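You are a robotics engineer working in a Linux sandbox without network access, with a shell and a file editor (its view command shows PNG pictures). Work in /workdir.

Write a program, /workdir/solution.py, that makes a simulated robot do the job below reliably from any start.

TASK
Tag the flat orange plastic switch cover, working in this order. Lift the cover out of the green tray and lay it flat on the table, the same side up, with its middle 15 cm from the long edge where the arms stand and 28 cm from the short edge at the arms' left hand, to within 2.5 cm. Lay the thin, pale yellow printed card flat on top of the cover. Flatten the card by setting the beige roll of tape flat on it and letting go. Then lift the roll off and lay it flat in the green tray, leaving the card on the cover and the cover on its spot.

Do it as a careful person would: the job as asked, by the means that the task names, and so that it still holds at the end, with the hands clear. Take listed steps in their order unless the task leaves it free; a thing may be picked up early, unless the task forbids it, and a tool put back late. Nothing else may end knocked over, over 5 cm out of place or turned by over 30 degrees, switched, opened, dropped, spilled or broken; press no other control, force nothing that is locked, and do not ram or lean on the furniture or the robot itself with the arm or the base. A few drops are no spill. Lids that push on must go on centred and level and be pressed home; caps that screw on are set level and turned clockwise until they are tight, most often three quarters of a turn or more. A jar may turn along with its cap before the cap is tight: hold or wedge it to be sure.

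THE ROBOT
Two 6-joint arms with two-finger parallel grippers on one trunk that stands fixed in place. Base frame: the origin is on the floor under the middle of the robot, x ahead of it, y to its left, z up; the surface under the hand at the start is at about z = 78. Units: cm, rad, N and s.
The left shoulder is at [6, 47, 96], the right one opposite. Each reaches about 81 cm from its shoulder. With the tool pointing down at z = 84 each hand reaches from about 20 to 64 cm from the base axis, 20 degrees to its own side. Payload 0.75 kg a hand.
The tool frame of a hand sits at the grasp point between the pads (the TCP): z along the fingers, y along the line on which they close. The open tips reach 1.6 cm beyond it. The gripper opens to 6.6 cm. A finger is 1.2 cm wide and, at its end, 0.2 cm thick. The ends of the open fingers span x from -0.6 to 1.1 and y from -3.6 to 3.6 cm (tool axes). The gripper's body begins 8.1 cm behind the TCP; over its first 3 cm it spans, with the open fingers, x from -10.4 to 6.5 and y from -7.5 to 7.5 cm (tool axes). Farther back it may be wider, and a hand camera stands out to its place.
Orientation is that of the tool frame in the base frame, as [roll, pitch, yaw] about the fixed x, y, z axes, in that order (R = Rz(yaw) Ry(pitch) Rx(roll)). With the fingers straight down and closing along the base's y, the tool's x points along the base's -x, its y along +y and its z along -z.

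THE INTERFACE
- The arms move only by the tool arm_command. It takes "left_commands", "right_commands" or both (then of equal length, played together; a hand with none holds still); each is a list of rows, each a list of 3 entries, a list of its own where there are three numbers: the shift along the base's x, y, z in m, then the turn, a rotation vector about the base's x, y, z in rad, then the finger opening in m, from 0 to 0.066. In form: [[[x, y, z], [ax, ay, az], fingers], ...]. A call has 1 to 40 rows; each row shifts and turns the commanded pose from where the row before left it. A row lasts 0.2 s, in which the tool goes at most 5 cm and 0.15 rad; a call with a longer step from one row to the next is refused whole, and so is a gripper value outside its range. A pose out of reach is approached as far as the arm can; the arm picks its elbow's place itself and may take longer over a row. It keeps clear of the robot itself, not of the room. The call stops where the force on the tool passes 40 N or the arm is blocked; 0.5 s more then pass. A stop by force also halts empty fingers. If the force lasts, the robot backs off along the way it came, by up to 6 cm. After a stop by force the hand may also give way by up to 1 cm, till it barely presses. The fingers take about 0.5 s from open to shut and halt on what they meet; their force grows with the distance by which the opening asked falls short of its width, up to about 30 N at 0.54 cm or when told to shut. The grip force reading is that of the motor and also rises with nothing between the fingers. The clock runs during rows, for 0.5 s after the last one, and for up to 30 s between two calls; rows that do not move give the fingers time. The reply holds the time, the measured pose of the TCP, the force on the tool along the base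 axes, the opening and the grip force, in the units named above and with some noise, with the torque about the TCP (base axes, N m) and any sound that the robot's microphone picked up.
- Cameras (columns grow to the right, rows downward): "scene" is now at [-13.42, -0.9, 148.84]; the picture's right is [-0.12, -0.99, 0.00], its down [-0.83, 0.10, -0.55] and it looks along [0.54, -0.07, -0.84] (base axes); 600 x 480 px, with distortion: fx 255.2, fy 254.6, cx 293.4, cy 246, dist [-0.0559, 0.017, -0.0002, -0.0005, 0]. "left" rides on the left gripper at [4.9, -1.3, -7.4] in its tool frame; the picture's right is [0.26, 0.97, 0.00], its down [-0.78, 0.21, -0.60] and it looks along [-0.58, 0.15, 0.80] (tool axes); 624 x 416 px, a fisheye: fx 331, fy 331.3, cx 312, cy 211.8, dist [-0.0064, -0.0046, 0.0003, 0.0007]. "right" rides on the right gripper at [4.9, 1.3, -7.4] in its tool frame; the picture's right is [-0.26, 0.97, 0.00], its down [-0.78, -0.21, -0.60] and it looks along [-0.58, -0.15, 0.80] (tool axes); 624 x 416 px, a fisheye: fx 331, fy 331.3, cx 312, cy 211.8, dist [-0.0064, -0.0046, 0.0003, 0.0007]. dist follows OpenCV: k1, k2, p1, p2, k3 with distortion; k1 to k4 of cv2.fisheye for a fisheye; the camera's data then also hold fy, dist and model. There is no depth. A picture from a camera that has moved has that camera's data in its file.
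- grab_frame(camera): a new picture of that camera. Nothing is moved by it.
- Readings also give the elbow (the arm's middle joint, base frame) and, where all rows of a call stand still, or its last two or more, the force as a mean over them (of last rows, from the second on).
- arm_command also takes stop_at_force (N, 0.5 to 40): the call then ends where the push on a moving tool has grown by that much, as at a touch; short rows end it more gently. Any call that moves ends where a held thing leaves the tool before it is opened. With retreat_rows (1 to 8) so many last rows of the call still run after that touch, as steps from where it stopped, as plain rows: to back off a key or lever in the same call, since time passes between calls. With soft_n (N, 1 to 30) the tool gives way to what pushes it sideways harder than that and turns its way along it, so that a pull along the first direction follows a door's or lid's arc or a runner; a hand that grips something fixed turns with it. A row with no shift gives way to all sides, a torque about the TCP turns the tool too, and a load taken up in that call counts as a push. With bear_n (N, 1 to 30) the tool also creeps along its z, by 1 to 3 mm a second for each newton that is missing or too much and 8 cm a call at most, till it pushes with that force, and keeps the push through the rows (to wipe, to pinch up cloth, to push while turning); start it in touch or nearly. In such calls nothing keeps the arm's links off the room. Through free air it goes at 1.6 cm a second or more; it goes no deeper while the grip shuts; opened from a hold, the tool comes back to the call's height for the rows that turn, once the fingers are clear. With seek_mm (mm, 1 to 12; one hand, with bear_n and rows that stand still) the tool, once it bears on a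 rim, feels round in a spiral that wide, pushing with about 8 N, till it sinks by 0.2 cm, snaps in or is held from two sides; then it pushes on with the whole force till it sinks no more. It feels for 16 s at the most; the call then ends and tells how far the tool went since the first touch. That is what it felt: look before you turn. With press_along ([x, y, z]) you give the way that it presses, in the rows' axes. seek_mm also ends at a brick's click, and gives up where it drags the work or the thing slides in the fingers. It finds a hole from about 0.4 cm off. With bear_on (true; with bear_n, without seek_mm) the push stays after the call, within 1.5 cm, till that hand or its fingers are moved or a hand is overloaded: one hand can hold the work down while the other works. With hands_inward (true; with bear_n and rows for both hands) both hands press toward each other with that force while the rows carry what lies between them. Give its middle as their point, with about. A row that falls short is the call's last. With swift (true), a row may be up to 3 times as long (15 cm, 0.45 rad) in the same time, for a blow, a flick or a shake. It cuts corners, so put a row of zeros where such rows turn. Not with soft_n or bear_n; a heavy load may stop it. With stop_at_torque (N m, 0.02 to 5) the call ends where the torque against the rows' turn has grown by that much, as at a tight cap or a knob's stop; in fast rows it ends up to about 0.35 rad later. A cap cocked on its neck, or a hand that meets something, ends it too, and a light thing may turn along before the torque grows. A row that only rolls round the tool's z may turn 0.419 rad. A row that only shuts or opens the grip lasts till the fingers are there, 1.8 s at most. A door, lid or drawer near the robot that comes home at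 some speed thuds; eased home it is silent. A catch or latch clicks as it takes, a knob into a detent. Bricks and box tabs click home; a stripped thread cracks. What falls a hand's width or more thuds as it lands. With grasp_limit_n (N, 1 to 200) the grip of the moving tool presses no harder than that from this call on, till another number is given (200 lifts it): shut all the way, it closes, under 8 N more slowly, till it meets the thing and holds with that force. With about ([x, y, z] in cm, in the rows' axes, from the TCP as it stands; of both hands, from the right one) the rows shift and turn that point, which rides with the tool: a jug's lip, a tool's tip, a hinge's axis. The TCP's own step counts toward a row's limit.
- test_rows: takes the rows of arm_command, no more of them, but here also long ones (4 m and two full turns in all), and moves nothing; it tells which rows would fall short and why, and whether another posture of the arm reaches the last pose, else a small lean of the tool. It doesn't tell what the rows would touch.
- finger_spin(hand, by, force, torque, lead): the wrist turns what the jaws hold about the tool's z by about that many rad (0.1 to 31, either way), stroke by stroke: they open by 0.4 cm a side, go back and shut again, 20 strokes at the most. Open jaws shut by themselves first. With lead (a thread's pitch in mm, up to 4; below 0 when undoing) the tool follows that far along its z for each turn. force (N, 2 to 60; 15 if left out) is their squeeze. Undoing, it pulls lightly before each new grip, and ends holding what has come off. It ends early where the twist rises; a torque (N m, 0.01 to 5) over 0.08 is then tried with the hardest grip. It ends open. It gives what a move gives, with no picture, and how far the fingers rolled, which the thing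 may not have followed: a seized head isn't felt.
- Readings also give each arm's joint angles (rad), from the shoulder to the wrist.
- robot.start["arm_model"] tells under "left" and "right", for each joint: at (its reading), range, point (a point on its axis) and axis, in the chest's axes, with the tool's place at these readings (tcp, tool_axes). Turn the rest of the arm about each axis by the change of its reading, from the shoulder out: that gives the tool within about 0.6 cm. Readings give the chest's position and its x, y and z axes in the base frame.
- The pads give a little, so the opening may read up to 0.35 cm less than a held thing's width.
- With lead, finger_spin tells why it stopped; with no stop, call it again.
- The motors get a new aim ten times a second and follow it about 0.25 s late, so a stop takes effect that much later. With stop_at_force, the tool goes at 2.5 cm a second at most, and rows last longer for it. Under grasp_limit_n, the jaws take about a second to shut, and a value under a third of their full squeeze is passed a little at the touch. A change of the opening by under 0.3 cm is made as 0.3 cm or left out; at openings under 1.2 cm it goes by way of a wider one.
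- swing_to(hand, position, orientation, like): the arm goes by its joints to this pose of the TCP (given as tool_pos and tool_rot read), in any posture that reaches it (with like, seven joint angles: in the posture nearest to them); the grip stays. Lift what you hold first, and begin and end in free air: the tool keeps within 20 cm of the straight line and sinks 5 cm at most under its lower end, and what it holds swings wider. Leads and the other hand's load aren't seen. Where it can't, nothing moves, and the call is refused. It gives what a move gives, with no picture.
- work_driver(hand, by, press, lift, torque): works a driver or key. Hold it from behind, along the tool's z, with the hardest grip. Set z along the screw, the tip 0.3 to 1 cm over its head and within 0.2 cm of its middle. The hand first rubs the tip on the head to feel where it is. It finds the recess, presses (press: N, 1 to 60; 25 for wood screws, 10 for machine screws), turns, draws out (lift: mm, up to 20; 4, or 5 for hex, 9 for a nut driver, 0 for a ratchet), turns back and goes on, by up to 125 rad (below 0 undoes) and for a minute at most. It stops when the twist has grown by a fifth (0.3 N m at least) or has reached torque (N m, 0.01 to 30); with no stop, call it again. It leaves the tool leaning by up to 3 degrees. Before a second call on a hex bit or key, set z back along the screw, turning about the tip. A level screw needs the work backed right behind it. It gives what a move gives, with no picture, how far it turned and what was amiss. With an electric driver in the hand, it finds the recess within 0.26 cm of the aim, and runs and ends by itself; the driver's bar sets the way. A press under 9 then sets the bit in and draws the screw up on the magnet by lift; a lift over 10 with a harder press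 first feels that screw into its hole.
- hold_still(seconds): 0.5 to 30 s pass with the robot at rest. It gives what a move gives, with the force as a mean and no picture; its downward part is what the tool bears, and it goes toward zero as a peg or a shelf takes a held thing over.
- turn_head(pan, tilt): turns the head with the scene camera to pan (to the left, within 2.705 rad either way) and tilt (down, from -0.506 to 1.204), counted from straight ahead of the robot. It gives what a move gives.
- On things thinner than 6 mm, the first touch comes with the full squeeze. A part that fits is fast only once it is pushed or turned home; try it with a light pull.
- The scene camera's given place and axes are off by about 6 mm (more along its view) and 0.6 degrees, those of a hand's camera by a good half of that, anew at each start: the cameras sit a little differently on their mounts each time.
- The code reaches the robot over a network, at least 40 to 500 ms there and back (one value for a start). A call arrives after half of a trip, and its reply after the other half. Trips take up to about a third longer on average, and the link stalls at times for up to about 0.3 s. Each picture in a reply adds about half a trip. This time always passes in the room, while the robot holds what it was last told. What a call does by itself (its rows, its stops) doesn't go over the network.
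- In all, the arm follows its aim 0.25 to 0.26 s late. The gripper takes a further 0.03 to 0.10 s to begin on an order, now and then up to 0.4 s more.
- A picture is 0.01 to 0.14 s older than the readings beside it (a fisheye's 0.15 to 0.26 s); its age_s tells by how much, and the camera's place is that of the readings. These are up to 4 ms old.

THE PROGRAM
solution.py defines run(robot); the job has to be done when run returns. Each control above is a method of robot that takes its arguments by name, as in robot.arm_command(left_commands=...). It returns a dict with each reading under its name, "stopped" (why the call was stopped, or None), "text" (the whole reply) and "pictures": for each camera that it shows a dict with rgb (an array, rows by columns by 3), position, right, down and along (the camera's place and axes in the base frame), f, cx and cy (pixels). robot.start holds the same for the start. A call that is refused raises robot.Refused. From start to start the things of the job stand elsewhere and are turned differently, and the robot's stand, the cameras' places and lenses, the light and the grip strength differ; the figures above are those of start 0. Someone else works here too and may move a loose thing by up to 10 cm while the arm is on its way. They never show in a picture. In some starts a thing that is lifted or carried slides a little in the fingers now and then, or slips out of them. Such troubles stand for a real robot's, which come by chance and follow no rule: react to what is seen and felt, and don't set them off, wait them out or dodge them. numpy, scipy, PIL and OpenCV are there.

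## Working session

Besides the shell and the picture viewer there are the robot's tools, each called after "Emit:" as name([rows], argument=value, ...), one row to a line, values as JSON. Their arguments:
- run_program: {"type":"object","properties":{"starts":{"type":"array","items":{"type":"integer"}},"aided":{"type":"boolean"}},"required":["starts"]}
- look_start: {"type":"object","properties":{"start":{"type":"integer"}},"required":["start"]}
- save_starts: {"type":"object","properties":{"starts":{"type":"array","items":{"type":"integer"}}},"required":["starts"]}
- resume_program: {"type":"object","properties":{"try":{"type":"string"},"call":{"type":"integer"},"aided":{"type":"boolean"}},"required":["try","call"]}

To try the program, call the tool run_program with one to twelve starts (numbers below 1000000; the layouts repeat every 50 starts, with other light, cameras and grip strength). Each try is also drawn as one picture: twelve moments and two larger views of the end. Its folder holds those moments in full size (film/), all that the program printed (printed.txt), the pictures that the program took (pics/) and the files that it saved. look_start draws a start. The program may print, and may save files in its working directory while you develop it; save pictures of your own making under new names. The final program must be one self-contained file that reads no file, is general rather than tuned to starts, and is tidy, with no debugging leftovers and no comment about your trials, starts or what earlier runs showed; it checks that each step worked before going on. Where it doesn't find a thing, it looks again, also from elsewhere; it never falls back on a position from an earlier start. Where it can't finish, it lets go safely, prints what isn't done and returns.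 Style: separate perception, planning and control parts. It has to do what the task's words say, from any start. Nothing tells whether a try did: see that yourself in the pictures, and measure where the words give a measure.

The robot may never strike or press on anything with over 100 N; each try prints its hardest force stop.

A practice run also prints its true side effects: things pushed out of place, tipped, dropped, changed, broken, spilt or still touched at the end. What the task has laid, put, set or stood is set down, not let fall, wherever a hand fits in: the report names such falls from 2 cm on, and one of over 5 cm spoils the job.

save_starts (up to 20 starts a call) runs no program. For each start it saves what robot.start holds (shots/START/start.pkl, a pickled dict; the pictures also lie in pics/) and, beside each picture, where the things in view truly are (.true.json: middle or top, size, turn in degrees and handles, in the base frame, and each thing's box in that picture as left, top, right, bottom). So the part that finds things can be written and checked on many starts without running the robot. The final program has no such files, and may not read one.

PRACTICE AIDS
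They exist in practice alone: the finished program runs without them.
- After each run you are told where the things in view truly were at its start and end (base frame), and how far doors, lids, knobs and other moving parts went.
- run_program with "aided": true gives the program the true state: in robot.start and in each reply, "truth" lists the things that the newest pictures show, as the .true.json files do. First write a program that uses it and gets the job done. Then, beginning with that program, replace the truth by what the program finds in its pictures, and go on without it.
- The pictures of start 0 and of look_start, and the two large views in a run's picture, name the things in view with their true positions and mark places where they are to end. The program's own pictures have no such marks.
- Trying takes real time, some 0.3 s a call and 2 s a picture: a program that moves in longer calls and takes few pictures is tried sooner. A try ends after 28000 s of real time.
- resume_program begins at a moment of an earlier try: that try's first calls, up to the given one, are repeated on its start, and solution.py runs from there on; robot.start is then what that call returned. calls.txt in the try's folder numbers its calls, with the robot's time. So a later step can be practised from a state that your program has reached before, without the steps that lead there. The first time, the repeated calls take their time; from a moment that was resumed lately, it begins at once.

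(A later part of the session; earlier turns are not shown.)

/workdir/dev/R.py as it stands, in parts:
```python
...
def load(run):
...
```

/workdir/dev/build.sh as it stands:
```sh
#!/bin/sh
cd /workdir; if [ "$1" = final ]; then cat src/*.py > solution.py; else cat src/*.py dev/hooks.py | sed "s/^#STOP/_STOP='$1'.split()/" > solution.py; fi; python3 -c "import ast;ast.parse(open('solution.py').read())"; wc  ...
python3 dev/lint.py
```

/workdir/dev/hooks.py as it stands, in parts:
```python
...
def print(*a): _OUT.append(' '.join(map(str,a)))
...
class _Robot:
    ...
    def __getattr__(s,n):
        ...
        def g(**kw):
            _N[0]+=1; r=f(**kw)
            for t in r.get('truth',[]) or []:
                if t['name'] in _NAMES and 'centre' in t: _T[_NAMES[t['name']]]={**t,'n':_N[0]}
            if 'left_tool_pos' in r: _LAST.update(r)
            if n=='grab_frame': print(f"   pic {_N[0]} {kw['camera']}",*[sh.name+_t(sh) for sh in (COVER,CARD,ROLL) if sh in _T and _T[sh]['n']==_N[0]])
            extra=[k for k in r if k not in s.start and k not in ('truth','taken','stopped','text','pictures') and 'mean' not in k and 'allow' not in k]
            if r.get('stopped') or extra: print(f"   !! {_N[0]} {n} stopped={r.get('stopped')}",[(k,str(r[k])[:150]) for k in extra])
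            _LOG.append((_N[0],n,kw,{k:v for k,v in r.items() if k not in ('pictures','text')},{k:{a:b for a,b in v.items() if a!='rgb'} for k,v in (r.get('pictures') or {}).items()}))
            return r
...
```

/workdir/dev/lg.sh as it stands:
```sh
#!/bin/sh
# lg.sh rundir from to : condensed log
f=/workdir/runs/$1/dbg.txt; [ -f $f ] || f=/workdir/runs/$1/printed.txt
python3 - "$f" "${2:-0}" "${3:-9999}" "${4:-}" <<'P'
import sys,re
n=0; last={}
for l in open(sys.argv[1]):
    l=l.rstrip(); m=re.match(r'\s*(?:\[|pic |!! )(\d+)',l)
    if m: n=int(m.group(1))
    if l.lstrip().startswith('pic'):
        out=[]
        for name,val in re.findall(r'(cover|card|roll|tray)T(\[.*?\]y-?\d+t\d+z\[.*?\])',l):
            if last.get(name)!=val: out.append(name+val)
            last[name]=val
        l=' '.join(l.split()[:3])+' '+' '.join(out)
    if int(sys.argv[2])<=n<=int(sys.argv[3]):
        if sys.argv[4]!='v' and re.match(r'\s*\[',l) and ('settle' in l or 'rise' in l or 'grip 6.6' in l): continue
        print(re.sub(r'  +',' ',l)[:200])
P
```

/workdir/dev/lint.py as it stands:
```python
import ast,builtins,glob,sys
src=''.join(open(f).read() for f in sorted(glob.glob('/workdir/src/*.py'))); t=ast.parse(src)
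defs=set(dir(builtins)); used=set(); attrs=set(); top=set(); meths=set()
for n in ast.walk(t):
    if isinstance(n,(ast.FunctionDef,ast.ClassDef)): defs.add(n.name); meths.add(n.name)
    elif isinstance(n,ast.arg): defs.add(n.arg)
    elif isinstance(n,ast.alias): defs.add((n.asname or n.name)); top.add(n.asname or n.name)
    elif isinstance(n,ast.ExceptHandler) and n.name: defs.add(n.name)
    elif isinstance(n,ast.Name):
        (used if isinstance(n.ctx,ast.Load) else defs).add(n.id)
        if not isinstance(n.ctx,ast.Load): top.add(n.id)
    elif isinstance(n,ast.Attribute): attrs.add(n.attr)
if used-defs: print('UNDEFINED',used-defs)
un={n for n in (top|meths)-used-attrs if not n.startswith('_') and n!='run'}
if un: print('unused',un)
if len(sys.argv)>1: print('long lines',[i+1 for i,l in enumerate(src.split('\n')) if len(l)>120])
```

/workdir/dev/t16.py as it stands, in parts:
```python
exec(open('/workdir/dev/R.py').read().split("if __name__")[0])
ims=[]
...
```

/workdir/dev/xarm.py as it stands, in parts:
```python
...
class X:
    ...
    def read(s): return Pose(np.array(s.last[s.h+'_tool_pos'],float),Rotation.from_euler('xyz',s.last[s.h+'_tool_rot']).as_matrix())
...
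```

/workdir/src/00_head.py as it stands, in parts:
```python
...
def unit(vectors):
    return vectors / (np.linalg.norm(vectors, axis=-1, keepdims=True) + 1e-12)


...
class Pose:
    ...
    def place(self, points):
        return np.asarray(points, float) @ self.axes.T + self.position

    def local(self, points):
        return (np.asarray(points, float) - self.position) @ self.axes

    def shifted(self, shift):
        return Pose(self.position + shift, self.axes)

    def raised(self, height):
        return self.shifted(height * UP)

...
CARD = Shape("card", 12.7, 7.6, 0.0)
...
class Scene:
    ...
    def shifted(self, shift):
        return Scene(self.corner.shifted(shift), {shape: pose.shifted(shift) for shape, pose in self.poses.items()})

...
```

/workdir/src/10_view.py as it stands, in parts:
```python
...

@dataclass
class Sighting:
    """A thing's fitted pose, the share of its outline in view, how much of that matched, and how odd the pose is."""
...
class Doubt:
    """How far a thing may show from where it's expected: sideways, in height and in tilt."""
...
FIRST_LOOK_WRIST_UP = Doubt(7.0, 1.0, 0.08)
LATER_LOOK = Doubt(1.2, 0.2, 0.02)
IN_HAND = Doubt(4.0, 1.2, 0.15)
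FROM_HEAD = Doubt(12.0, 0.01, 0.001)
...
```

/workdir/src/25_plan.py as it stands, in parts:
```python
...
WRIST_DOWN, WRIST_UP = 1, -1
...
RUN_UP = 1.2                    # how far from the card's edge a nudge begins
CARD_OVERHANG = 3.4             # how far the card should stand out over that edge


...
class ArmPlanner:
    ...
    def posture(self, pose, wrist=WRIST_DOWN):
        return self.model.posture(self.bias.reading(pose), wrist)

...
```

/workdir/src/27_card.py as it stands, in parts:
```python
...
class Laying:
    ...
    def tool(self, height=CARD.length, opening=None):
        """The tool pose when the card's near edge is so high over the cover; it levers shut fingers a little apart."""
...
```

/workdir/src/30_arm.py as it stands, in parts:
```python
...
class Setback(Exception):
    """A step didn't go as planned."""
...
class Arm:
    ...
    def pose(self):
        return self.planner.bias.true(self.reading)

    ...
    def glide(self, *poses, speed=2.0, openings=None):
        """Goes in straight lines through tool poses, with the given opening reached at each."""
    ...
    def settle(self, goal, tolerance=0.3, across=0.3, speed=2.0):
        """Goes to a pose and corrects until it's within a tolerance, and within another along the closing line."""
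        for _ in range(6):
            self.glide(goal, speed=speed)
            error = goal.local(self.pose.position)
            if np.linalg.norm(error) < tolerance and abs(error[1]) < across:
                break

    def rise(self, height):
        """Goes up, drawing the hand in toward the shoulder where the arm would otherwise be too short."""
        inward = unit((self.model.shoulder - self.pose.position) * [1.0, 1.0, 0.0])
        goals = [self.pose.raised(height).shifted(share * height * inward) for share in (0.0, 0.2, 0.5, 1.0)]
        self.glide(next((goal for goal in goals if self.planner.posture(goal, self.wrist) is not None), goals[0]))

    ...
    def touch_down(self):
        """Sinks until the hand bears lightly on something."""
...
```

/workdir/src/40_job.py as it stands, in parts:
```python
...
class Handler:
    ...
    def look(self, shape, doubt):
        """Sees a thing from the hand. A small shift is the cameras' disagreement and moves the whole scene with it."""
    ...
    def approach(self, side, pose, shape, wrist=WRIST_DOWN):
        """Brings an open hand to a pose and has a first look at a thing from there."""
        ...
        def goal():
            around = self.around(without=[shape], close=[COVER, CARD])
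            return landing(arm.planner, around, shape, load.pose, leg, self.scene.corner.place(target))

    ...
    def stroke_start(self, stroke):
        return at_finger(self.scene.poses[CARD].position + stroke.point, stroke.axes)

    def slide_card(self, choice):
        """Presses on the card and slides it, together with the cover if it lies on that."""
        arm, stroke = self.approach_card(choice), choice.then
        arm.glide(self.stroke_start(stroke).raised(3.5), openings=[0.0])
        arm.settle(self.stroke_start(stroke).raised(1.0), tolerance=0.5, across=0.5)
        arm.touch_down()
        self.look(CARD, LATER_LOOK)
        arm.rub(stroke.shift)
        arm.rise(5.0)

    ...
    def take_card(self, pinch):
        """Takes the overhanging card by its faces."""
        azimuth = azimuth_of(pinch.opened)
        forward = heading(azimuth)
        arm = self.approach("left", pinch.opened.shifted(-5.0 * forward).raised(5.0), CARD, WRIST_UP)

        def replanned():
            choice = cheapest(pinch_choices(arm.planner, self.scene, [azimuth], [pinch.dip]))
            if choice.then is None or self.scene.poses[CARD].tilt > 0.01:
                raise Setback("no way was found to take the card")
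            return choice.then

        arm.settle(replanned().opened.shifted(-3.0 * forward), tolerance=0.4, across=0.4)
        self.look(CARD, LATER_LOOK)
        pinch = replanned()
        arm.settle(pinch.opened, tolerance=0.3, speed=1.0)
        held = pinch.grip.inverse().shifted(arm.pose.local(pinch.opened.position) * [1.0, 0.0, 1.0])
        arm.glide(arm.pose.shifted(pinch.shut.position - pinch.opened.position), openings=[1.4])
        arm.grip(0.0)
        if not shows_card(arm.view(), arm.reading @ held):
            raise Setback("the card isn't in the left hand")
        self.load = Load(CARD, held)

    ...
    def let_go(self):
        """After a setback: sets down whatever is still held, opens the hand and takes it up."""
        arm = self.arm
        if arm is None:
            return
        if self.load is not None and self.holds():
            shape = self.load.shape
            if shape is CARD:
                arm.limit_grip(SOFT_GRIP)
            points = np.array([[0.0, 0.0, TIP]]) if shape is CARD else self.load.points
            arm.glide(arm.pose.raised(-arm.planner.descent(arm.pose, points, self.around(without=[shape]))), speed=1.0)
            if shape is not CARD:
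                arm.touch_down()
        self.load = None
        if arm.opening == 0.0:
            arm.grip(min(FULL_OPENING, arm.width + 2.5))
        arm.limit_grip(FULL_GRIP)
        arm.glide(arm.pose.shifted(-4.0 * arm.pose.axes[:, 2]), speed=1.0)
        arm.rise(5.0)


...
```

```bash
cd /workdir; cat > dev/ed.py <<'P'
import sys
def rep(f,a,b,n=1):
    p='/workdir/src/'+[x for x in __import__('os').listdir('/workdir/src') if x.startswith(f)][0]; s=open(p).read()
    assert s.count(a)==n,(f,s.count(a),a[:80]); open(p,'w').write(s.replace(a,b))
P
python3 - <<'P'
import sys; sys.path.insert(0,'/workdir/dev')
from ed import rep
rep('30','''        for _ in range(6):
            self.glide(goal, speed=speed)
            error = goal.local(self.pose.position)
            if np.linalg.norm(error) < tolerance and abs(error[1]) < across:
                break
''','''        stalls = 0
        for _ in range(6):
            before = self.pose.position
            self.glide(goal, speed=speed)
            error = goal.position - self.pose.position
            if np.linalg.norm(error) < tolerance and abs(error @ goal.axes[:, 1]) < across:
                break
            stalls += np.linalg.norm(self.pose.position - before) < 0.1 and np.linalg.norm(error) > 0.5
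            if stalls == 2:
                self.glide(self.pose.shifted(-2.0 * unit(error)), speed=1.0)
                raise Setback(f"the {self.side} hand is held up by something")
''')
rep('27','''@dataclass
class Laying:''','''def card_viewpoint(planner, scene, tool, margin):
    """A level tool pose, moved along the table's edge until the hand's camera sees all of the card with a margin."""
    corners = scene.poses[CARD].place(CARD.corners)
    for step in range(9):
        aside = tool.shifted(-step * scene.corner.axes[:, 0])
        if planner.posture(aside, WRIST_UP) is None:
            return tool.shifted(-max(step - 1, 0) * scene.corner.axes[:, 0])
        if aside.local(corners)[:, 0].max() < CAMERA_X - margin:
            break
    return aside


@dataclass
class Laying:''')
rep('25','''CARD_OVERHANG = 3.4             # how far the card should stand out over that edge
''','''CARD_OVERHANG = 3.9             # how far the card should stand out over that edge
CAMERA_X = 4.9                  # a hand's camera sees what lies below this along the tool's x
''')
rep('10','''LATER_LOOK = Doubt(1.2, 0.2, 0.02)
''','''SECOND_LOOK_WRIST_UP = Doubt(2.5, 0.5, 0.04)
LATER_LOOK = Doubt(1.2, 0.2, 0.02)
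''')
rep('40','''        arm = self.approach("left", pinch.opened.shifted(-5.0 * forward).raised(5.0), CARD, WRIST_UP)
''','''        high = card_viewpoint(self.planners[0], self.scene, pinch.opened.shifted(-5.0 * forward).raised(5.0), 4.0)
        arm = self.approach("left", high, CARD, WRIST_UP)
''')
rep('40','''        arm.settle(replanned().opened.shifted(-3.0 * forward), tolerance=0.4, across=0.4)
        self.look(CARD, LATER_LOOK)
        pinch = replanned()
''','''        low = card_viewpoint(arm.planner, self.scene, replanned().opened.shifted(-3.5 * forward), 1.5)
        arm.settle(low, tolerance=0.5, across=0.5)
        self.look(CARD, SECOND_LOOK_WRIST_UP)
        pinch = replanned()
        arm.settle(pinch.opened.shifted(-2.5 * forward), tolerance=0.4, across=0.4)
''')
rep('40','''        arm.settle(self.stroke_start(stroke).raised(1.0), tolerance=0.5, across=0.5)
        arm.touch_down()''','''        arm.glide(self.stroke_start(stroke).raised(1.5))
        arm.touch_down()''')
rep('40','''        arm.glide(arm.pose.shifted(-4.0 * arm.pose.axes[:, 2]), speed=1.0)
        arm.rise(5.0)
''','''        if arm.wrist == WRIST_UP:
            arm.settle(arm.pose.shifted(-4.0 * arm.pose.axes[:, 2]), tolerance=1.0, across=1.0, speed=1.0)
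        arm.rise(8.0)
''')
P
dev/build.sh
```

```text
1936 solution.py
```

Emit:
run_program(starts=[8,9,10,11,12,13], aided=true)

```text
start 8: the program ran to its end; ended at 501 s after 272 calls; force stops 0; side effects: none; picture: runs/018_start8/film.png
truly, at the start (base frame, cm): blank switch cover middle [50.0, -30.3, 79.7], turned 0.0 degrees; moulder table top [55.0, -20.0, 78.0], turned 0.0 degrees; head route card middle [68.7, 17.5, 78.0], turned 111.0 degrees; tape roll middle [46.2, 15.0, 80.4], turned 166.0 degrees; moulder good tray top [50.0, -30.3, 78.8], turned 0.0 degrees; moulder good tray middle [50.0, -30.3, 81.0], turned 0.0 degrees
truly, at the end (base frame, cm): blank switch cover middle [50.0, 1.9, 78.9], turned 32.0 degrees; moulder table top [55.0, -20.0, 78.0], turned 0.0 degrees; head route card middle [50.1, 3.5, 79.8], turned -169.0 degrees; tape roll middle [49.6, 3.1, 82.2], turned 112.0 degrees; moulder good tray top [50.0, -30.3, 78.8], turned 0.0 degrees; measuring jug middle [53.0, -55.3, 85.2], turned 90.0 degrees; moulder good tray middle [50.0, -30.3, 81.0], turned 0.0 degrees
Setback: the left arm was stopped: stopped in row 5 (left hand): the h | Setback: the left arm was stopped: stopped in row 8 (left hand): the h | Setback: the left arm was stopped: stopped in row 5 (left hand): the h | Setback: the left arm was stopped: stopped in row 1 (left hand): the h | Setback: no way was found to move the roll | Setback: no way was found to move the roll

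start 9: the program ran to its end; ended at 269 s after 136 calls; force stops 0; side effects: none; picture: runs/018_start9/film.png
truly, at the start (base frame, cm): blank switch cover middle [49.9, -30.0, 79.7], turned 0.0 degrees; moulder table top [50.0, -25.0, 78.0], turned 0.0 degrees; head route card middle [56.6, 14.1, 78.0], turned -147.0 degrees; tape roll middle [37.8, 10.4, 80.4], turned 118.0 degrees; moulder good tray top [49.9, -30.0, 78.8], turned 0.0 degrees; moulder good tray middle [49.9, -30.0, 81.0], turned 0.0 degrees; measuring jug middle [52.9, -55.0, 85.2], turned 90.0 degrees
truly, at the end (base frame, cm): blank switch cover middle [45.5, -2.3, 78.9], turned 61.0 degrees; moulder table top [50.0, -25.0, 78.0], turned 0.0 degrees; head route card middle [45.2, -2.9, 79.8], turned -88.0 degrees; tape roll middle [49.6, -30.2, 81.2], turned 126.0 degrees; moulder good tray top [49.9, -30.0, 78.8], turned 0.0 degrees; measuring jug middle [52.9, -55.0, 85.2], turned 90.0 degrees; moulder good tray middle [49.9, -30.0, 81.0], turned 0.0 degrees
Done.

start 10: the program ran to its end; ended at 259 s after 139 calls; force stops 0; side effects: none; picture: runs/018_start10/film.png
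truly, at the start (base frame, cm): blank switch cover middle [50.0, -29.4, 79.7], turned 0.0 degrees; moulder table top [55.0, -20.0, 78.0], turned 0.0 degrees; head route card middle [67.9, 21.6, 78.0], turned -121.0 degrees; tape roll middle [45.1, 19.6, 80.4], turned 26.0 degrees; moulder good tray top [50.0, -29.4, 78.8], turned 0.0 degrees; moulder good tray middle [50.0, -29.4, 81.0], turned 0.0 degrees
truly, at the end (base frame, cm): blank switch cover middle [49.8, 2.3, 78.9], turned 60.0 degrees; moulder table top [55.0, -20.0, 78.0], turned 0.0 degrees; head route card middle [51.0, 3.1, 79.8], turned -92.0 degrees; tape roll middle [50.3, -29.1, 81.2], turned 38.0 degrees; moulder good tray top [50.0, -29.4, 78.8], turned 0.0 degrees; measuring jug middle [53.0, -54.4, 85.2], turned 90.0 degrees; moulder good tray middle [50.0, -29.4, 81.0], turned 0.0 degrees
Done.

start 11: the program ran to its end; ended at 253 s after 139 calls; force stops 0; side effects: none; picture: runs/018_start11/film.png
truly, at the start (base frame, cm): blank switch cover middle [50.5, -30.0, 79.7], turned 0.0 degrees; moulder table top [50.0, -25.0, 78.0], turned 0.0 degrees; head route card middle [64.6, 16.2, 78.0], turned -74.0 degrees; tape roll middle [42.1, 8.6, 80.4], turned -22.0 degrees; moulder good tray top [50.5, -30.0, 78.8], turned 0.0 degrees; moulder good tray middle [50.5, -30.0, 81.0], turned 0.0 degrees
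truly, at the end (base frame, cm): blank switch cover middle [44.2, -2.4, 78.9], turned 46.0 degrees; moulder table top [50.0, -25.0, 78.0], turned 0.0 degrees; head route card middle [44.9, -2.1, 79.8], turned 12.0 degrees; tape roll middle [50.4, -30.0, 81.2], turned -15.0 degrees; moulder good tray top [50.5, -30.0, 78.8], turned 0.0 degrees; measuring jug middle [53.5, -55.0, 85.2], turned 90.0 degrees; moulder good tray middle [50.5, -30.0, 81.0], turned 0.0 degrees
Setback: the card has been moved | Done.

start 12: the program ran to its end; ended at 1320 s after 760 calls; force stops 2, the hardest at 40 N; side effects: none; picture: runs/018_start12/film.png
truly, at the start (base frame, cm): blank switch cover middle [53.5, -30.0, 79.7], turned 0.0 degrees; moulder table top [50.0, -25.0, 78.0], turned 0.0 degrees; head route card middle [64.1, 17.6, 78.0], turned 45.0 degrees; tape roll middle [43.5, 9.9, 80.4], turned -110.0 degrees; moulder good tray top [53.5, -30.0, 78.8], turned 0.0 degrees; moulder good tray middle [53.5, -30.0, 81.0], turned 0.0 degrees
truly, at the end (base frame, cm): blank switch cover middle [38.2, 17.0, 78.9], turned 22.0 degrees; moulder table top [50.0, -25.0, 78.0], turned 0.0 degrees; head route card middle [46.4, -2.9, 78.0], turned 95.0 degrees; tape roll middle [57.6, 11.0, 80.4], turned -57.0 degrees; moulder good tray top [53.5, -30.0, 78.8], turned 0.0 degrees; measuring jug middle [56.5, -55.0, 85.2], turned 90.0 degrees; moulder good tray middle [53.5, -30.0, 81.0], turned 0.0 degrees
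Setback: the right arm was stopped: stopped in row 2 (right hand): the | Setback: the left arm was stopped: stopped in row 4 (left hand): the f | Not done: laying the cover on its spot, and what follows it.

start 13: the program ran to its end; ended at 1732 s after 755 calls; force stops 9, the hardest at 40 N; side effects: blank cover was dragged, not carried; picture: runs/018_start13/film.png
truly, at the start (base frame, cm): blank switch cover middle [54.3, -35.0, 79.7], turned 0.0 degrees; moulder table top [55.0, -30.0, 78.0], turned 0.0 degrees; head route card middle [61.9, 9.6, 78.0], turned -171.0 degrees; tape roll middle [44.6, 3.4, 80.4], turned -179.0 degrees; moulder good tray top [54.3, -35.0, 78.8], turned 0.0 degrees; moulder good tray middle [54.3, -35.0, 81.0], turned 0.0 degrees
truly, at the end (base frame, cm): blank switch cover middle [48.8, -32.0, 79.7], turned -1.0 degrees; moulder table top [55.0, -30.0, 78.0], turned 0.0 degrees; head route card middle [61.9, 9.6, 78.0], turned -171.0 degrees; tape roll middle [41.6, 12.7, 80.4], turned 40.0 degrees; moulder good tray top [54.3, -35.0, 78.8], turned 0.0 degrees; measuring jug middle [57.3, -60.0, 85.2], turned 90.0 degrees; moulder good tray middle [54.3, -35.0, 81.0], turned 0.0 degrees
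Setback: the right hand doesn't see the cover where it was | Setback: the right arm was stopped: stopped in row 3 (right hand): the | Setback: the right arm was stopped: stopped in row 3 (right hand): the | Setback: the right arm was stopped: stopped in row 4 (right hand): the | Setback: the right arm was stopped: stopped in row 3 (right hand): the | Setback: the right arm was stopped: stopped in row 3 (right hand): the
```

```bash
cd /workdir; sed -i "s/and 'mean' not in k and 'allow' not in k\]/and 'mean' not in k and 'allow' not in k and 'so far' not in k]/" dev/hooks.py; sed -i "s/    if int(sys.argv\[2\])<=n/    if 'stopped=None' in l and 'so far' in l: continue\n    if int(sys.argv[2])<=n/" dev/lg.sh; dev/lg.sh 018_start13 0 62 | cut -c1-170; dev/lg.sh 018_start13 | grep "^STEP\|^Setback\|^LEG" | cut -c1-60 | sort | uniq -c | sort -rn | head
```

```text
pic 4 scene cover[54.3, -35.0, 79.7]y0t0z[78.8, 80.6] card[61.9, 9.6, 78.0]y-171t0z[78.0, 78.0] roll[44.6, 3.4, 80.4]y-179t0z[78.0, 82.8]
SURVEY corner [34.2 19.8 78. ]y0 tray[ 19.55 -54.53 0. ]y-1 cover[ 19.69 -54.73 0.8 ]y-1 card[ 27.03 -10.32 0. ]y10 roll[ 9.92 -16.44 0. ]y2
STEP laying the cover on its spot
LEG cover right tilt20lo [ 53.89 -34.93 78.8 ]y-1 -> [49.2 -8.2 78. ]y45
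 [6 t13] r at[ 48.19 -34.95 88.51] w6.60 swing_to err[ 0.07 -0.1 -0.63][-0.4 0.6 -0.4] q [ 0.33 0.23 1.93 -0.19 0.68 0.48]
pic 7 right 
 locate cover exp [ 53.89 -34.93 78.8 ]y-1 -> [ 54.21 -35.28 78.8 ]y-1 lean[-3.1 -0.9 2.5] rise0.08 vis1.00 m1.00 odd0.7
pic 8 scene 
 inspect cover rel None vis0.36 m0.95 odd0.0
 [9 t16] r at[ 52.21 -35.28 85.77] w6.60 pick err[-0.31 -0.02 -0.15][-0.2 -0.1 0.1]
pic 11 right cover[48.8, -32.0, 79.7]y-1t0z[78.8, 80.6]
 locate cover exp [ 54.21 -35.28 78.8 ]y-1 -> None nofit
 locate cover exp [ 54.21 -35.28 78.8 ]y-1 -> None nofit
Setback: the right hand doesn't see the cover where it was
pic 16 scene 
SURVEY corner [34.44 19.8 78. ]y-0 tray[ 19.41 -54.47 0. ]y-1 cover[ 15.87 -51.92 0.58]y-11t22.9 card[ 26.8 -10.24 0. ]y10 roll[ 9.72 -16.42 0. ]y2
STEP laying the cover on its spot
LEG cover None
LEG roll None
LEG roll None
LEG roll left tilt10lo [44.12 3.36 78. ]y-28 -> [41.42 12.78 78. ]y-30
LEG roll left tilt10lo [44.12 3.36 78. ]y-28 -> [41.42 12.78 78. ]y-30
 [18 t40] l at[40.47 5.36 91.15] w6.60 swing_to err[ 0.06 0.03 -1.06][1.1 0.9 0. ] q [ 0.9 0.61 1.18 -0.07 1.23 0.43]
pic 19 left 
 locate roll exp [44.12 3.36 78. ]y-28 -> [44.51 3.7 78. ]y-28 lean[ 1.4 -2.8 0. ] rise-0.03 vis0.91 m1.00 odd0.7
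pic 20 scene 
 inspect roll rel [ 0.13 0.01 -0. ][ 0. -0. 0.] vis0.52 m1.00 odd0.0
 [21 t43] l at[45.78 8.15 88.38] w4.42 pick err[-0.15 -0.06 0.05][-0.1 0. -0.2]
pic 23 left 
 locate roll exp [44.51 3.7 78. ]y-28 -> [44.53 3.79 78. ]y-28 lean[ 1.7 -2.8 -0. ] rise-0.09 vis0.55 m0.88 odd0.4
 [24 t49] l at[46.87 7.81 80.69] w4.42 pick err[-0.24 0.12 -0.18][0.1 0.1 0.3]
 [25 t51] l at[46.9 7.86 80.66] w1.52 grip 0.0 32.9
 [26 t53] l at[46.74 8.12 83.64] w1.52 carry err[-0.16 0.26 -1.02][ 1.2 0.9 -0.1]
pic 27 left roll[44.3, 4.2, 83.4]y176t1z[80.9, 86.0]
 inspect roll rel None nofit
 [28 t58] l at[44.42 16.83 85.59] w1.52 carry err[ 0.1 -0.33 0.93][-0.9 -0.6 -0.4]
pic 29 left roll[41.8, 13.1, 85.4]y173t1z[82.9, 88.0]
 inspect roll rel None nofit
pic 30 scene roll[41.8, 13.1, 85.5]y173t1z[82.9, 88.0]
 inspect roll rel [-0.33 0.52 -0. ][ 0. 0. -0.] vis0.57 m1.00 odd0.0
 [33 t69] l at[44.39 16.68 80.62] w1.52 touch_down F [-1.22, 1.53, 6.36]
 [34 t71] l at[44.38 16.68 80.63] w4.42 grip 4.4 0.1
 [35 t74] l at[43.36 17.39 87.54] w4.42 put err[0.03 0.06 0.02][0.3 0.3 0. ]
pic 38 scene roll[41.8, 12.9, 80.4]y173t0z[78.0, 82.8]
SURVEY corner [34.3 19.8 78. ]y0 tray[ 19.43 -54.53 0. ]y-1 cover[ 15.79 -51.95 0.71]y-11t24.0 card[ 26.92 -10.32 0. ]y10 roll[ 7.07 -6.93 0. ]y3
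STEP laying the cover on its spot
LEG cover None
LEG roll None
LEG roll None
LEG roll right tilt28lo [41.37 12.87 78. ]y93 -> [ 62.3 -15.2 78. ]y45
LEG roll right tilt28lo [41.37 12.87 78. ]y93 -> [ 62.3 -15.2 78. ]y45
 [40 t94] r at[42.05 5.61 88.11] w6.60 swing_to err[ 0.35 -0.36 -2.35][-0.9 0.9 -0.3] q [ 0.87 0.9 0.8 0.36 1.11 -0.85]
pic 41 right 
 locate roll exp [41.37 12.87 78. ]y93 -> [42.29 12.77 78. ]y93 lean[-3.6 -3.3 0. ] rise-0.56 vis0.87 m0.81 odd1.5
pic 42 scene 
 inspect roll rel [-0.03 -0.03 -0. ][-0. 0. -0.] vis0.86 m1.00 odd0.0
 [43 t98] r at[37.9 9.3 87.63] w4.40 pick err[ 0.1 -0. -0.24][-0.4 0. -0.2]
pic 46 right 
 locate roll exp [42.29 12.77 78. ]y93 -> [42.08 12.66 78. ]y93 lean[-3.3 -2.5 0. ] rise-0.76 vis0.74 m0.72 odd1.2
 [47 t105] r at[37.3 12.56 81.23] w4.41 pick err[-0.11 -0.28 0.22][ 0. -0.2 -0.1]
 [48 t106] r at[37.37 12.86 80.81] w4.41 pick err[-0.04 0.02 -0.2 ][ 0. -0. -0.2]
 [49 t108] r at[37.39 12.89 80.87] w2.15 grip 0.0 33.8
 [50 t110] r at[37.47 13.02 84.07] w1.93 carry err[ 0.08 0.13 -0.8 ][-0.4 0.4 -0.2]
pic 51 right roll[41.8, 13.1, 83.4]y175t7z[80.1, 86.6]
 inspect roll rel [ 0.41 0.28 -0.1 ][ 1.3 -6.4 -0. ] vis0.43 m0.72 odd0.8
 [52 t114] r at[37.46 13.09 86.09] w1.93 carry err[-0.01 0.07 0.24][ 0.2 -0.1 0.2]
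pic 53 right roll[41.7, 13.2, 85.4]y175t7z[82.1, 88.6]
 inspect roll rel [ 0.02 0.01 -0.01][-0.1 -0. 0. ] vis0.43 m0.70 odd0.0
 !! 54 arm_command stopped=stopped in row 3 (right hand): the force on the tool passed its limit at 40 N (the readings are from after the stop); the commanded pose is now
Setback: the right arm was stopped: stopped in row 3 (right hand): the force on the tool passed its limit at 40 N (the readings are from after the stop); the commanded po
 [55 t121] r at[37.77 12.16 81.51] w1.93 let_go err[-0.17 -0.03 -1.22][-0.8 0.5 -0.1]
 [56 t124] r at[37.77 12.16 81.48] w1.93 touch_down F [10.42, 14.91, 6.92]
 [57 t126] r at[37.61 12.03 81.13] w4.43 grip 4.43 0.2
pic 62 scene roll[41.9, 12.4, 80.4]y177t0z[78.0, 82.8]
SURVEY corner [34.64 19.8 78. ]y-0 tray[ 19.2 -54.47 0. ]y-1 cover[ 15.53 -51.25 1.23]y115t46.4 card[ 26.6 -10.31 0. ]y9 roll[ 6.78 -7.55 0. ]y2
STEP laying the cover on its spot
LEG cover None
LEG roll None
LEG roll None
LEG roll right tilt28lo [41.4 12.24 78. ]y77 -> [ 62.56 -15.26 78. ]y45
LEG roll right tilt28lo [41.4 12.24 78. ]y77 -> [ 62.56 -15.26 78. ]y45
     43 LEG roll None
     30 STEP laying the cover on its spot
     29 LEG cover None
      7 Setback: the right arm was stopped: stopped in row 3 (right 
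      2 LEG roll right tilt28lo [41.91 11.72 78. ]y92 -> [ 62.29 -15
      2 LEG roll right tilt28lo [41.64 10.5 78. ]y75 -> [ 62.32 -15.
      2 LEG roll right tilt28lo [41.61 11.29 78. ]y78 -> [ 62.15 -15
      2 LEG roll right tilt28lo [41.4 12.24 78. ]y77 -> [ 62.56 -15.
      2 LEG roll right tilt28lo [41.38 12.46 78. ]y92 -> [ 62.3 -15.
      2 LEG roll right tilt28lo [41.37 12.87 78. ]y93 -> [ 62.3 -15.
```

```bash
cd /workdir; dev/lg.sh 018_start8 | grep "^STEP\|^Setback\|^LEG\|^SURVEY" | sed 's/SURVEY.*cover/  cover/' | cut -c1-130 | tail -32
```

```text
Setback: the left arm was stopped: stopped in row 5 (left hand): the held thing left the tool; the commanded pose is now the measu
  cover[ 15.1 -27.88 0. ]y32 card[ 15.02 -26.57 1.8 ]y12 roll[33.52 -6.51 0. ]y4
STEP flattening the card with the roll
LEG roll left tilt28lo [69.69 23.71 78. ]y18 -> [50.87 3.32 79.8 ]y-15
Setback: the left arm was stopped: stopped in row 1 (left hand): the held thing left the tool; the commanded pose is now the measu
  cover[ 15.03 -27.83 0. ]y36 card[ 15.06 -26.62 1.8 ]y12 roll[32.95 -6.15 0. ]y-6
STEP flattening the card with the roll
LEG roll left tilt28lo [69.12 24.12 78. ]y-52 -> [50.8 3.4 79.8]y-45
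  cover[ 14.79 -28.02 0. ]y35 card[ 15.06 -26.62 1.8 ]y12 roll[ 14.47 -27.02 1.8 ]y-9
STEP laying the roll in the tray
LEG roll None
Setback: no way was found to move the roll
  cover[ 15.14 -28.18 0. ]y35 card[ 15.06 -26.62 1.8 ]y12 roll[ 14.64 -27.27 1.8 ]y-18
STEP laying the roll in the tray
LEG roll None
Setback: no way was found to move the roll
  cover[ 14.96 -28.24 0. ]y33 card[ 15.06 -26.62 1.8 ]y12 roll[ 14.58 -27.09 1.8 ]y-0
STEP laying the roll in the tray
LEG roll None
Setback: no way was found to move the roll
  cover[ 15.14 -28.26 0. ]y34 card[ 15.06 -26.62 1.8 ]y12 roll[ 14.55 -27.3 1.8 ]y-3
STEP laying the roll in the tray
LEG roll None
Setback: no way was found to move the roll
  cover[ 15.01 -28.34 0. ]y33 card[ 15.06 -26.62 1.8 ]y12 roll[ 14.57 -27.01 1.8 ]y-0
STEP laying the roll in the tray
LEG roll None
Setback: no way was found to move the roll
  cover[ 15.01 -28.34 0. ]y33 card[ 15.06 -26.62 1.8 ]y12 roll[ 14.56 -26.99 1.8 ]y-28
STEP laying the roll in the tray
LEG roll None
Setback: no way was found to move the roll
```

```bash
cd /workdir; dev/lg.sh 018_start12 | grep "^STEP\|^Setback\|^LEG\|^SURVEY\|^LAY" | sed 's/SURVEY.*cover/  cover/' | cut -c1-130 | head -34; dev/lg.sh 018_start8 | grep -v "^STEP\|^SURVEY\|locate\|^PINCH\|^DRAG" | grep -B4 -A3 "!!" | cut -c1-130
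```

```text
  cover[ 24.09 -55.55 0.8 ]y-1 card[34.61 -7.57 0. ]y47 roll[ 13.87 -15.21 0. ]y1
STEP laying the cover on its spot
LEG cover right tilt20lo [ 54.51 -30.22 78.8 ]y-1 -> [45.36 -2.69 78. ]y90
  cover[ 14.89 -28.13 0. ]y-87 card[34.6 -7.55 0. ]y47 roll[ 13.82 -15.24 0. ]y4
STEP laying the card on the cover
  cover[ 14.83 -27.95 0. ]y-88 card[34.32 -3.19 0. ]y45 roll[ 13.8 -15.16 0. ]y-4
STEP laying the card on the cover
LAY az7 dip38 card[44.51 -2.83 79.8 ]y102 cover[45.25 -2.73 78. ]y-88 cost4.6
LAY az0 dip38 card[43.29 -3.55 79.8 ]y95 cover[44.29 -3.54 78. ]y-88 cost4.5
  cover[ 16.88 -27.86 0. ]y-84 card[ 16.93 -27.82 1.8 ]y-83 roll[ 13.82 -15.22 0. ]y2
STEP getting the cover back on its spot
  cover[ 16.74 -27.87 0. ]y-84 card[ 15.22 -28.18 1.8 ]y-84 roll[ 13.86 -15.3 0. ]y9
STEP getting the card flat on the cover
STEP nudge 0.3 ('right', array([-5.68, -1.16, -0.9 ]), array([ 2.45, 0.5 , -0. ]), array([ 0.12, 0.13, -0.98]), array([-0.06, 0.99
Setback: the right arm was stopped: stopped in row 2 (right hand): the force on the tool passed its limit at 40 N (the readings ar
  cover[ 16.74 -27.87 0. ]y-84 card[ 15.33 -28.22 1.8 ]y-84 roll[ 14.01 -15.33 0. ]y1
STEP flattening the card with the roll
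LEG roll left tilt20lo [44.18 10.1 78. ]y-13 -> [46.23 -2.61 79.8 ]y-15
Setback: the left arm was stopped: stopped in row 4 (left hand): the force on the tool passed its limit at 40 N (the readings are 
  cover[ 8.6 -8.2 0. ]y22 card[ 16.85 -28.3 0. ]y-84 roll[ 16.42 -29.01 0. ]y4
STEP taking the roll out of the way
LEG roll left tilt28lo [46.62 -3.58 78. ]y-71 -> [64.15 18.47 78. ]y-60
LEG roll left tilt28lo [46.62 -3.58 78. ]y-71 -> [64.15 18.47 78. ]y-60
  cover[ 8.49 -8.1 0. ]y22 card[ 16.75 -28.11 0. ]y-84 roll[33.84 -7.17 0. ]y-5
STEP laying the cover on its spot
LEG cover None
LEG roll None
LEG roll None
LEG roll None
LEG roll left tilt20lo [64.11 18.25 78. ]y-64 -> [58.3 11.4 78. ]y-60
LEG roll left tilt20lo [64.11 18.25 78. ]y-64 -> [58.3 11.4 78. ]y-60
  cover[ 8.59 -8.1 0. ]y22 card[ 16.84 -28.1 0. ]y-84 roll[ 28.03 -14.23 0. ]y3
STEP laying the cover on its spot
LEG cover None
pic 89 left 
 [90 t161] l at[45.68 18.46 80.65] w4.38 pick err[-0.23 0. -0.3 ][ 0.3 0.1 -0.1]
 [91 t162] l at[46.03 18.51 80.86] w4.38 pick err[ 0.12 0.05 -0.09][-0. -0. 0.1]
 [92 t164] l at[46.06 18.54 80.9 ] w1.54 grip 0.0 33.2
 !! 93 arm_command stopped=stopped in row 5 (left hand): the held thing left the tool; the commanded pose is now the measured one 
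Setback: the left arm was stopped: stopped in row 5 (left hand): the held thing left the tool; the commanded pose is now the measu
 [94 t168] l at[46.31 18.32 86.84] w2.50 grip 2.5 0.2
pic 99 scene roll[46.2, 15.8, 80.4]y167t0z[78.0, 82.8]
--
 [111 t196] l at[41.19 14.89 80.76] w1.73 grip 0.0 32.6
 [112 t198] l at[41.05 14.9 85.77] w1.73 carry err[-0.14 0.01 -0.29][ 0.3 0.6 -0. ]
pic 113 left roll[45.5, 16.0, 85.4]y168t0z[82.9, 87.9]
 inspect roll rel [-0.14 -0.39 0.05][ 0.7 -1.8 0. ] vis0.40 m0.86 odd0.2
 !! 114 arm_command stopped=stopped in row 8 (left hand): the held thing left the tool; the commanded pose is now the measured one
Setback: the left arm was stopped: stopped in row 8 (left hand): the held thing left the tool; the commanded pose is now the measu
 [115 t206] l at[44.7 4.97 86.44] w2.50 grip 2.5 0.1
pic 120 scene cover[51.0, 0.8, 78.9]y34t0z[78.0, 79.8] card[52.1, 2.5, 80.4]y-172t15z[78.7, 82.1] roll[49.7, 6.3, 81.7]y153t15z[77
--
 [203 t382] l at[65.32 25.96 87.68] w4.38 pick err[-0.05 -0.16 -0.18][-0.1 0.3 0.2]
pic 206 left 
 [207 t388] l at[68.96 26.22 80.96] w4.38 pick err[-0.01 -0.05 -0.05][ 0. -0.2 -0.2]
 [208 t390] l at[69.01 26.17 80.98] w1.70 grip 0.0 32.4
 !! 209 arm_command stopped=stopped in row 5 (left hand): the held thing left the tool; the commanded pose is now the measured one
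Setback: the left arm was stopped: stopped in row 5 (left hand): the held thing left the tool; the commanded pose is now the measu
 [210 t394] l at[69.06 26.26 84.83] w2.50 grip 2.5 0.0
pic 215 scene roll[68.3, 23.1, 80.4]y109t0z[78.0, 82.8]
--
 [225 t417] l at[66.95 26.44 81.02] w2.18 grip 0.0 32.8
 [226 t419] l at[67.1 26.5 84.73] w2.78 carry err[ 0.15 0.06 -0.59][ 0.3 0.6 -0.2]
pic 227 left roll[67.8, 23.5, 80.4]y104t0z[78.0, 82.8]
 inspect roll rel [-0.26 0.66 -3.58][-0.4 -0.4 -0. ] vis0.43 m0.85 odd0.7
 !! 228 arm_command stopped=stopped in row 1 (left hand): the held thing left the tool; the commanded pose is now the measured one
Setback: the left arm was stopped: stopped in row 1 (left hand): the held thing left the tool; the commanded pose is now the measu
 [229 t424] l at[67.12 26.49 85.27] w2.50 grip 2.5 0.0
pic 234 scene 
```

```bash
cd /workdir; dev/lg.sh 018_start12 62 125 | grep -v "^STEP\|^SURVEY\|^PINCH\|^DRAG\|^LAY" | cut -c1-150; python3 - <<'P'
import pickle,numpy as np
for run,ns in (('018_start12',range(88,125)),('018_start13',[52,54])):
  L=pickle.load(open(f'runs/{run}/log.pkl','rb'))
  for n,name,kw,r,p in L:
    if n in ns and name=='arm_command' and r.get('stopped'):
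        s='left' if 'left_commands' in kw else 'right'
        print(n,s,np.round(np.array([x[0] for x in kw[s+'_commands']])*100,1).tolist(),*[r[k] for k in (s+'_force','left_tool_pos','right_tool_pos','left_elbow','right_elbow')])
P
```

```text
pic 62 left card[44.9, -7.1, 87.1]y103t41z[84.4, 89.9]
 locate cover exp [45.25 -2.73 78. ]y-88 -> [44.29 -3.54 78. ]y-88 lean[-3.7 1.7 2.5] rise-0.74 vis0.67 m1.00 odd1.2
 [63 t107] l at[40.89 1.02 87.23] w0.00 lay_card err[-0.12 0.03 -0.07][0.3 0.2 0. ]
 [67 t114] l at[40.07 1.06 82.54] w0.00 lay_card err[0.38 0.09 0.72][-0.7 -0.7 0.6]
 [68 t116] l at[41.37 0.77 83.27] w6.34 lay_card err[ 0.07 -0.22 0.93][-0.1 -1.2 -0.2]
 [70 t119] l at[38.68 0.75 83.33] w6.43 lay_card err[0.28 0.05 0.05][-0.5 0.2 0.2]
 [71 t121] l at[36.04 1.06 87.24] w6.60 lay_card err[-0.64 0.33 -2.09][1.6 1.4 0.3]
pic 74 scene cover[62.2, 54.4, 128.5]y163t92z[122.3, 134.8] card[48.1, -2.6, 78.0]y96t0z[78.0, 78.0]
 [76 t133] r at[43.44 -7.16 86.86] w6.60 swing_to err[ 0.28 -0.2 -1.28][-0.4 1. 0.1] q [ 0.81 0.54 1.48 0.01 0.75 -0.02]
pic 77 right cover[62.1, 54.5, 128.5]y163t92z[122.2, 134.7]
 locate card exp [47.29 -2.51 79.8 ]y-83 -> [47.99 -2.79 79.8 ]y-83 lean[-1.7 -1.6 4.1] rise1.57 vis0.93 m1.00 odd3.2
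pic 78 scene 
 inspect card rel None vis0.49 m0.98 odd0.0
 [79 t138] r at[47.5 -2.81 84.76] w0.00 slide_card err[-0.34 0.13 -0.19][-0.3 0. 0.2]
 [80 t139] r at[47.8 -3.01 82.98] w0.00 slide_card err[-0.04 -0.07 0.03][-0.1 -0.1 -0. ]
 [82 t143] r at[47.99 -2.93 81.52] w0.00 touch_down F [1.64, 2.56, 8.82]
pic 83 right cover[62.0, 54.5, 128.6]y163t92z[122.3, 134.8] card[48.2, -2.4, 78.0]y96t0z[78.0, 78.0]
 locate card exp [47.99 -2.79 79.8 ]y-83 -> [48.32 -2.83 79.8 ]y-83 lean[-1.9 -1.5 4.1] rise1.66 vis0.55 m0.97 odd0.5
 [87 t150] r at[46.24 -3.23 81.63] w0.00 rub [-1.88 -0.15 0. ]
pic 91 scene cover[61.9, 54.5, 128.7]y164t92z[122.4, 135.0] card[46.4, -2.8, 78.0]y95t0z[78.0, 78.0]
 [93 t164] r at[41.64 -4.64 88.4 ] w6.60 swing_to err[-0.25 -0.44 -0.94][-1.6 -0.1 -0.6] q [0.87 0.68 1.19 0.01 1.1 0.9 ]
pic 94 right cover[61.8, 54.5, 128.8]y164t92z[122.5, 135.0]
 locate card exp [45.52 -2.78 79.8 ]y-84 -> [46.33 -2.93 79.8 ]y-84 lean[-2.1 -1.7 3.1] rise1.74 vis0.89 m0.99 odd0.2
pic 95 scene cover[61.8, 54.5, 128.8]y164t92z[122.5, 135.1]
 inspect card rel [ 0.06 -0.03 0. ][ 0. 0. -0.6] vis0.53 m1.00 odd0.0
 [96 t168] r at[40.96 -4.32 85.03] w0.00 nudge_card err[ 0.06 -0.04 -0. ][-0.2 0.1 -0. ]
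 !! 98 arm_command stopped=stopped in row 2 (right hand): the force on the tool passed its limit at 40 N (the readings are from after the stop); the c
Setback: the right arm was stopped: stopped in row 2 (right hand): the force on the tool passed its limit at 40 N (the readings are from after the sto
 [99 t172] r at[40.84 -3.93 81.68] w2.42 grip 2.5 0.0
pic 104 scene cover[61.8, 54.5, 128.8]y164t92z[122.5, 135.0]
LEG roll left tilt20lo [44.18 10.1 78. ]y-13 -> [46.23 -2.61 79.8 ]y-15
 [108 t189] l at[38.63 11.89 89.26] w6.60 swing_to err[ 0.06 0.45 -2.08][1.6 2.1 0.1] q [ 0.91 0.37 1.66 -0.26 0.89 0.81]
pic 109 left cover[34.7, 16.5, 84.0]y-6t65z[79.3, 88.7]
 locate roll exp [44.18 10.1 78. ]y-13 -> [43.18 8.84 78. ]y-13 lean[-2.1 3.3 0. ] rise-0.05 vis0.80 m0.93 odd0.9
pic 110 scene cover[34.8, 16.5, 84.0]y-6t65z[79.4, 88.7]
 inspect roll rel [-0.11 0.03 -0. ][-0. -0. 0.] vis0.53 m0.98 odd0.0
 [111 t192] l at[41.82 13.57 88.54] w4.39 pick err[-0.32 -0.3 0.42][-0.3 0.2 -0.1]
pic 115 left cover[38.2, 17.0, 78.9]y22t0z[78.0, 79.8] card[46.4, -2.9, 78.0]y95t0z[78.0, 78.0] roll[44.3, 8.6, 80.4]y-113t0z[78.0, 82.8]
 locate roll exp [43.18 8.84 78. ]y-13 -> [43.68 7.7 78. ]y-13 lean[-2.2 2.7 -0. ] rise-0.16 vis0.51 m0.89 odd0.8
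pic 117 left 
 locate roll exp [43.68 7.7 78. ]y-13 -> [43.79 7.76 78. ]y-13 lean[-2. 2.8 -0. ] rise-0.15 vis0.56 m0.93 odd0.2
 [118 t202] l at[45.06 12.18 80.77] w4.39 pick err[-0.22 0. -0.18][ 0. 0. -0.5]
 [119 t204] l at[45.16 12.13 80.78] w1.66 grip 0.0 21.3
 [120 t205] l at[45.18 12.22 86.02] w1.66 carry err[ 0.02 0.09 -0.56][0.9 0.6 0.3]
pic 121 left roll[44.1, 8.8, 85.6]y-116t1z[83.2, 88.1]
 inspect roll rel [-0.27 0.35 0.01][-0.6 -1.4 -0. ] vis0.47 m0.80 odd0.2
 [122 t210] l at[47.4 1.07 86.48] w1.66 carry err[ 0.16 0.17 -0.12][-0.2 -0.2 0. ]
pic 123 left roll[46.1, -2.4, 86.1]y-119t1z[83.5, 88.7]
 inspect roll rel [ 0.01 -0.06 -0.03][ 0.1 -0.1 0. ] vis0.47 m0.82 odd0.0
 [124 t215] l at[47.53 -0.94 86.44] w1.66 carry err[-0.06 -0.02 -0.19][ 0.1 -0.2 -0. ]
pic 125 left roll[46.2, -4.4, 86.0]y-119t2z[83.4, 88.6]
 inspect roll rel [-0.01 0.05 -0.05][-0. -0. 0.] vis0.47 m0.79 odd0.0
98 right [[-0.0, 0.1, -0.9], [0.0, 0.0, 0.0]] [-2.2, -1.2, 0.2] [56.32, 49.33, 133.67] [40.89, -4.18, 79.81] [7.5, 47.11, 126.5] [22.02, -27.79, 113.71]
54 right [[0.7, -0.9, -0.7], [1.2, -1.4, -0.0], [1.2, -1.3, -0.2], [1.2, -1.3, -0.3], [1.2, -1.4, -0.0], [1.2, -1.4, -0.0], [1.2, -1.4, -0.0], [0.0, 0.0, 0.0]] [-22.1, -32.5, -3.3] [39.68, 47.86, 114.38] [37.94, 12.19, 85.99] [1.19, 46.88, 126.22] [22.41, -22.69, 104.71]
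```

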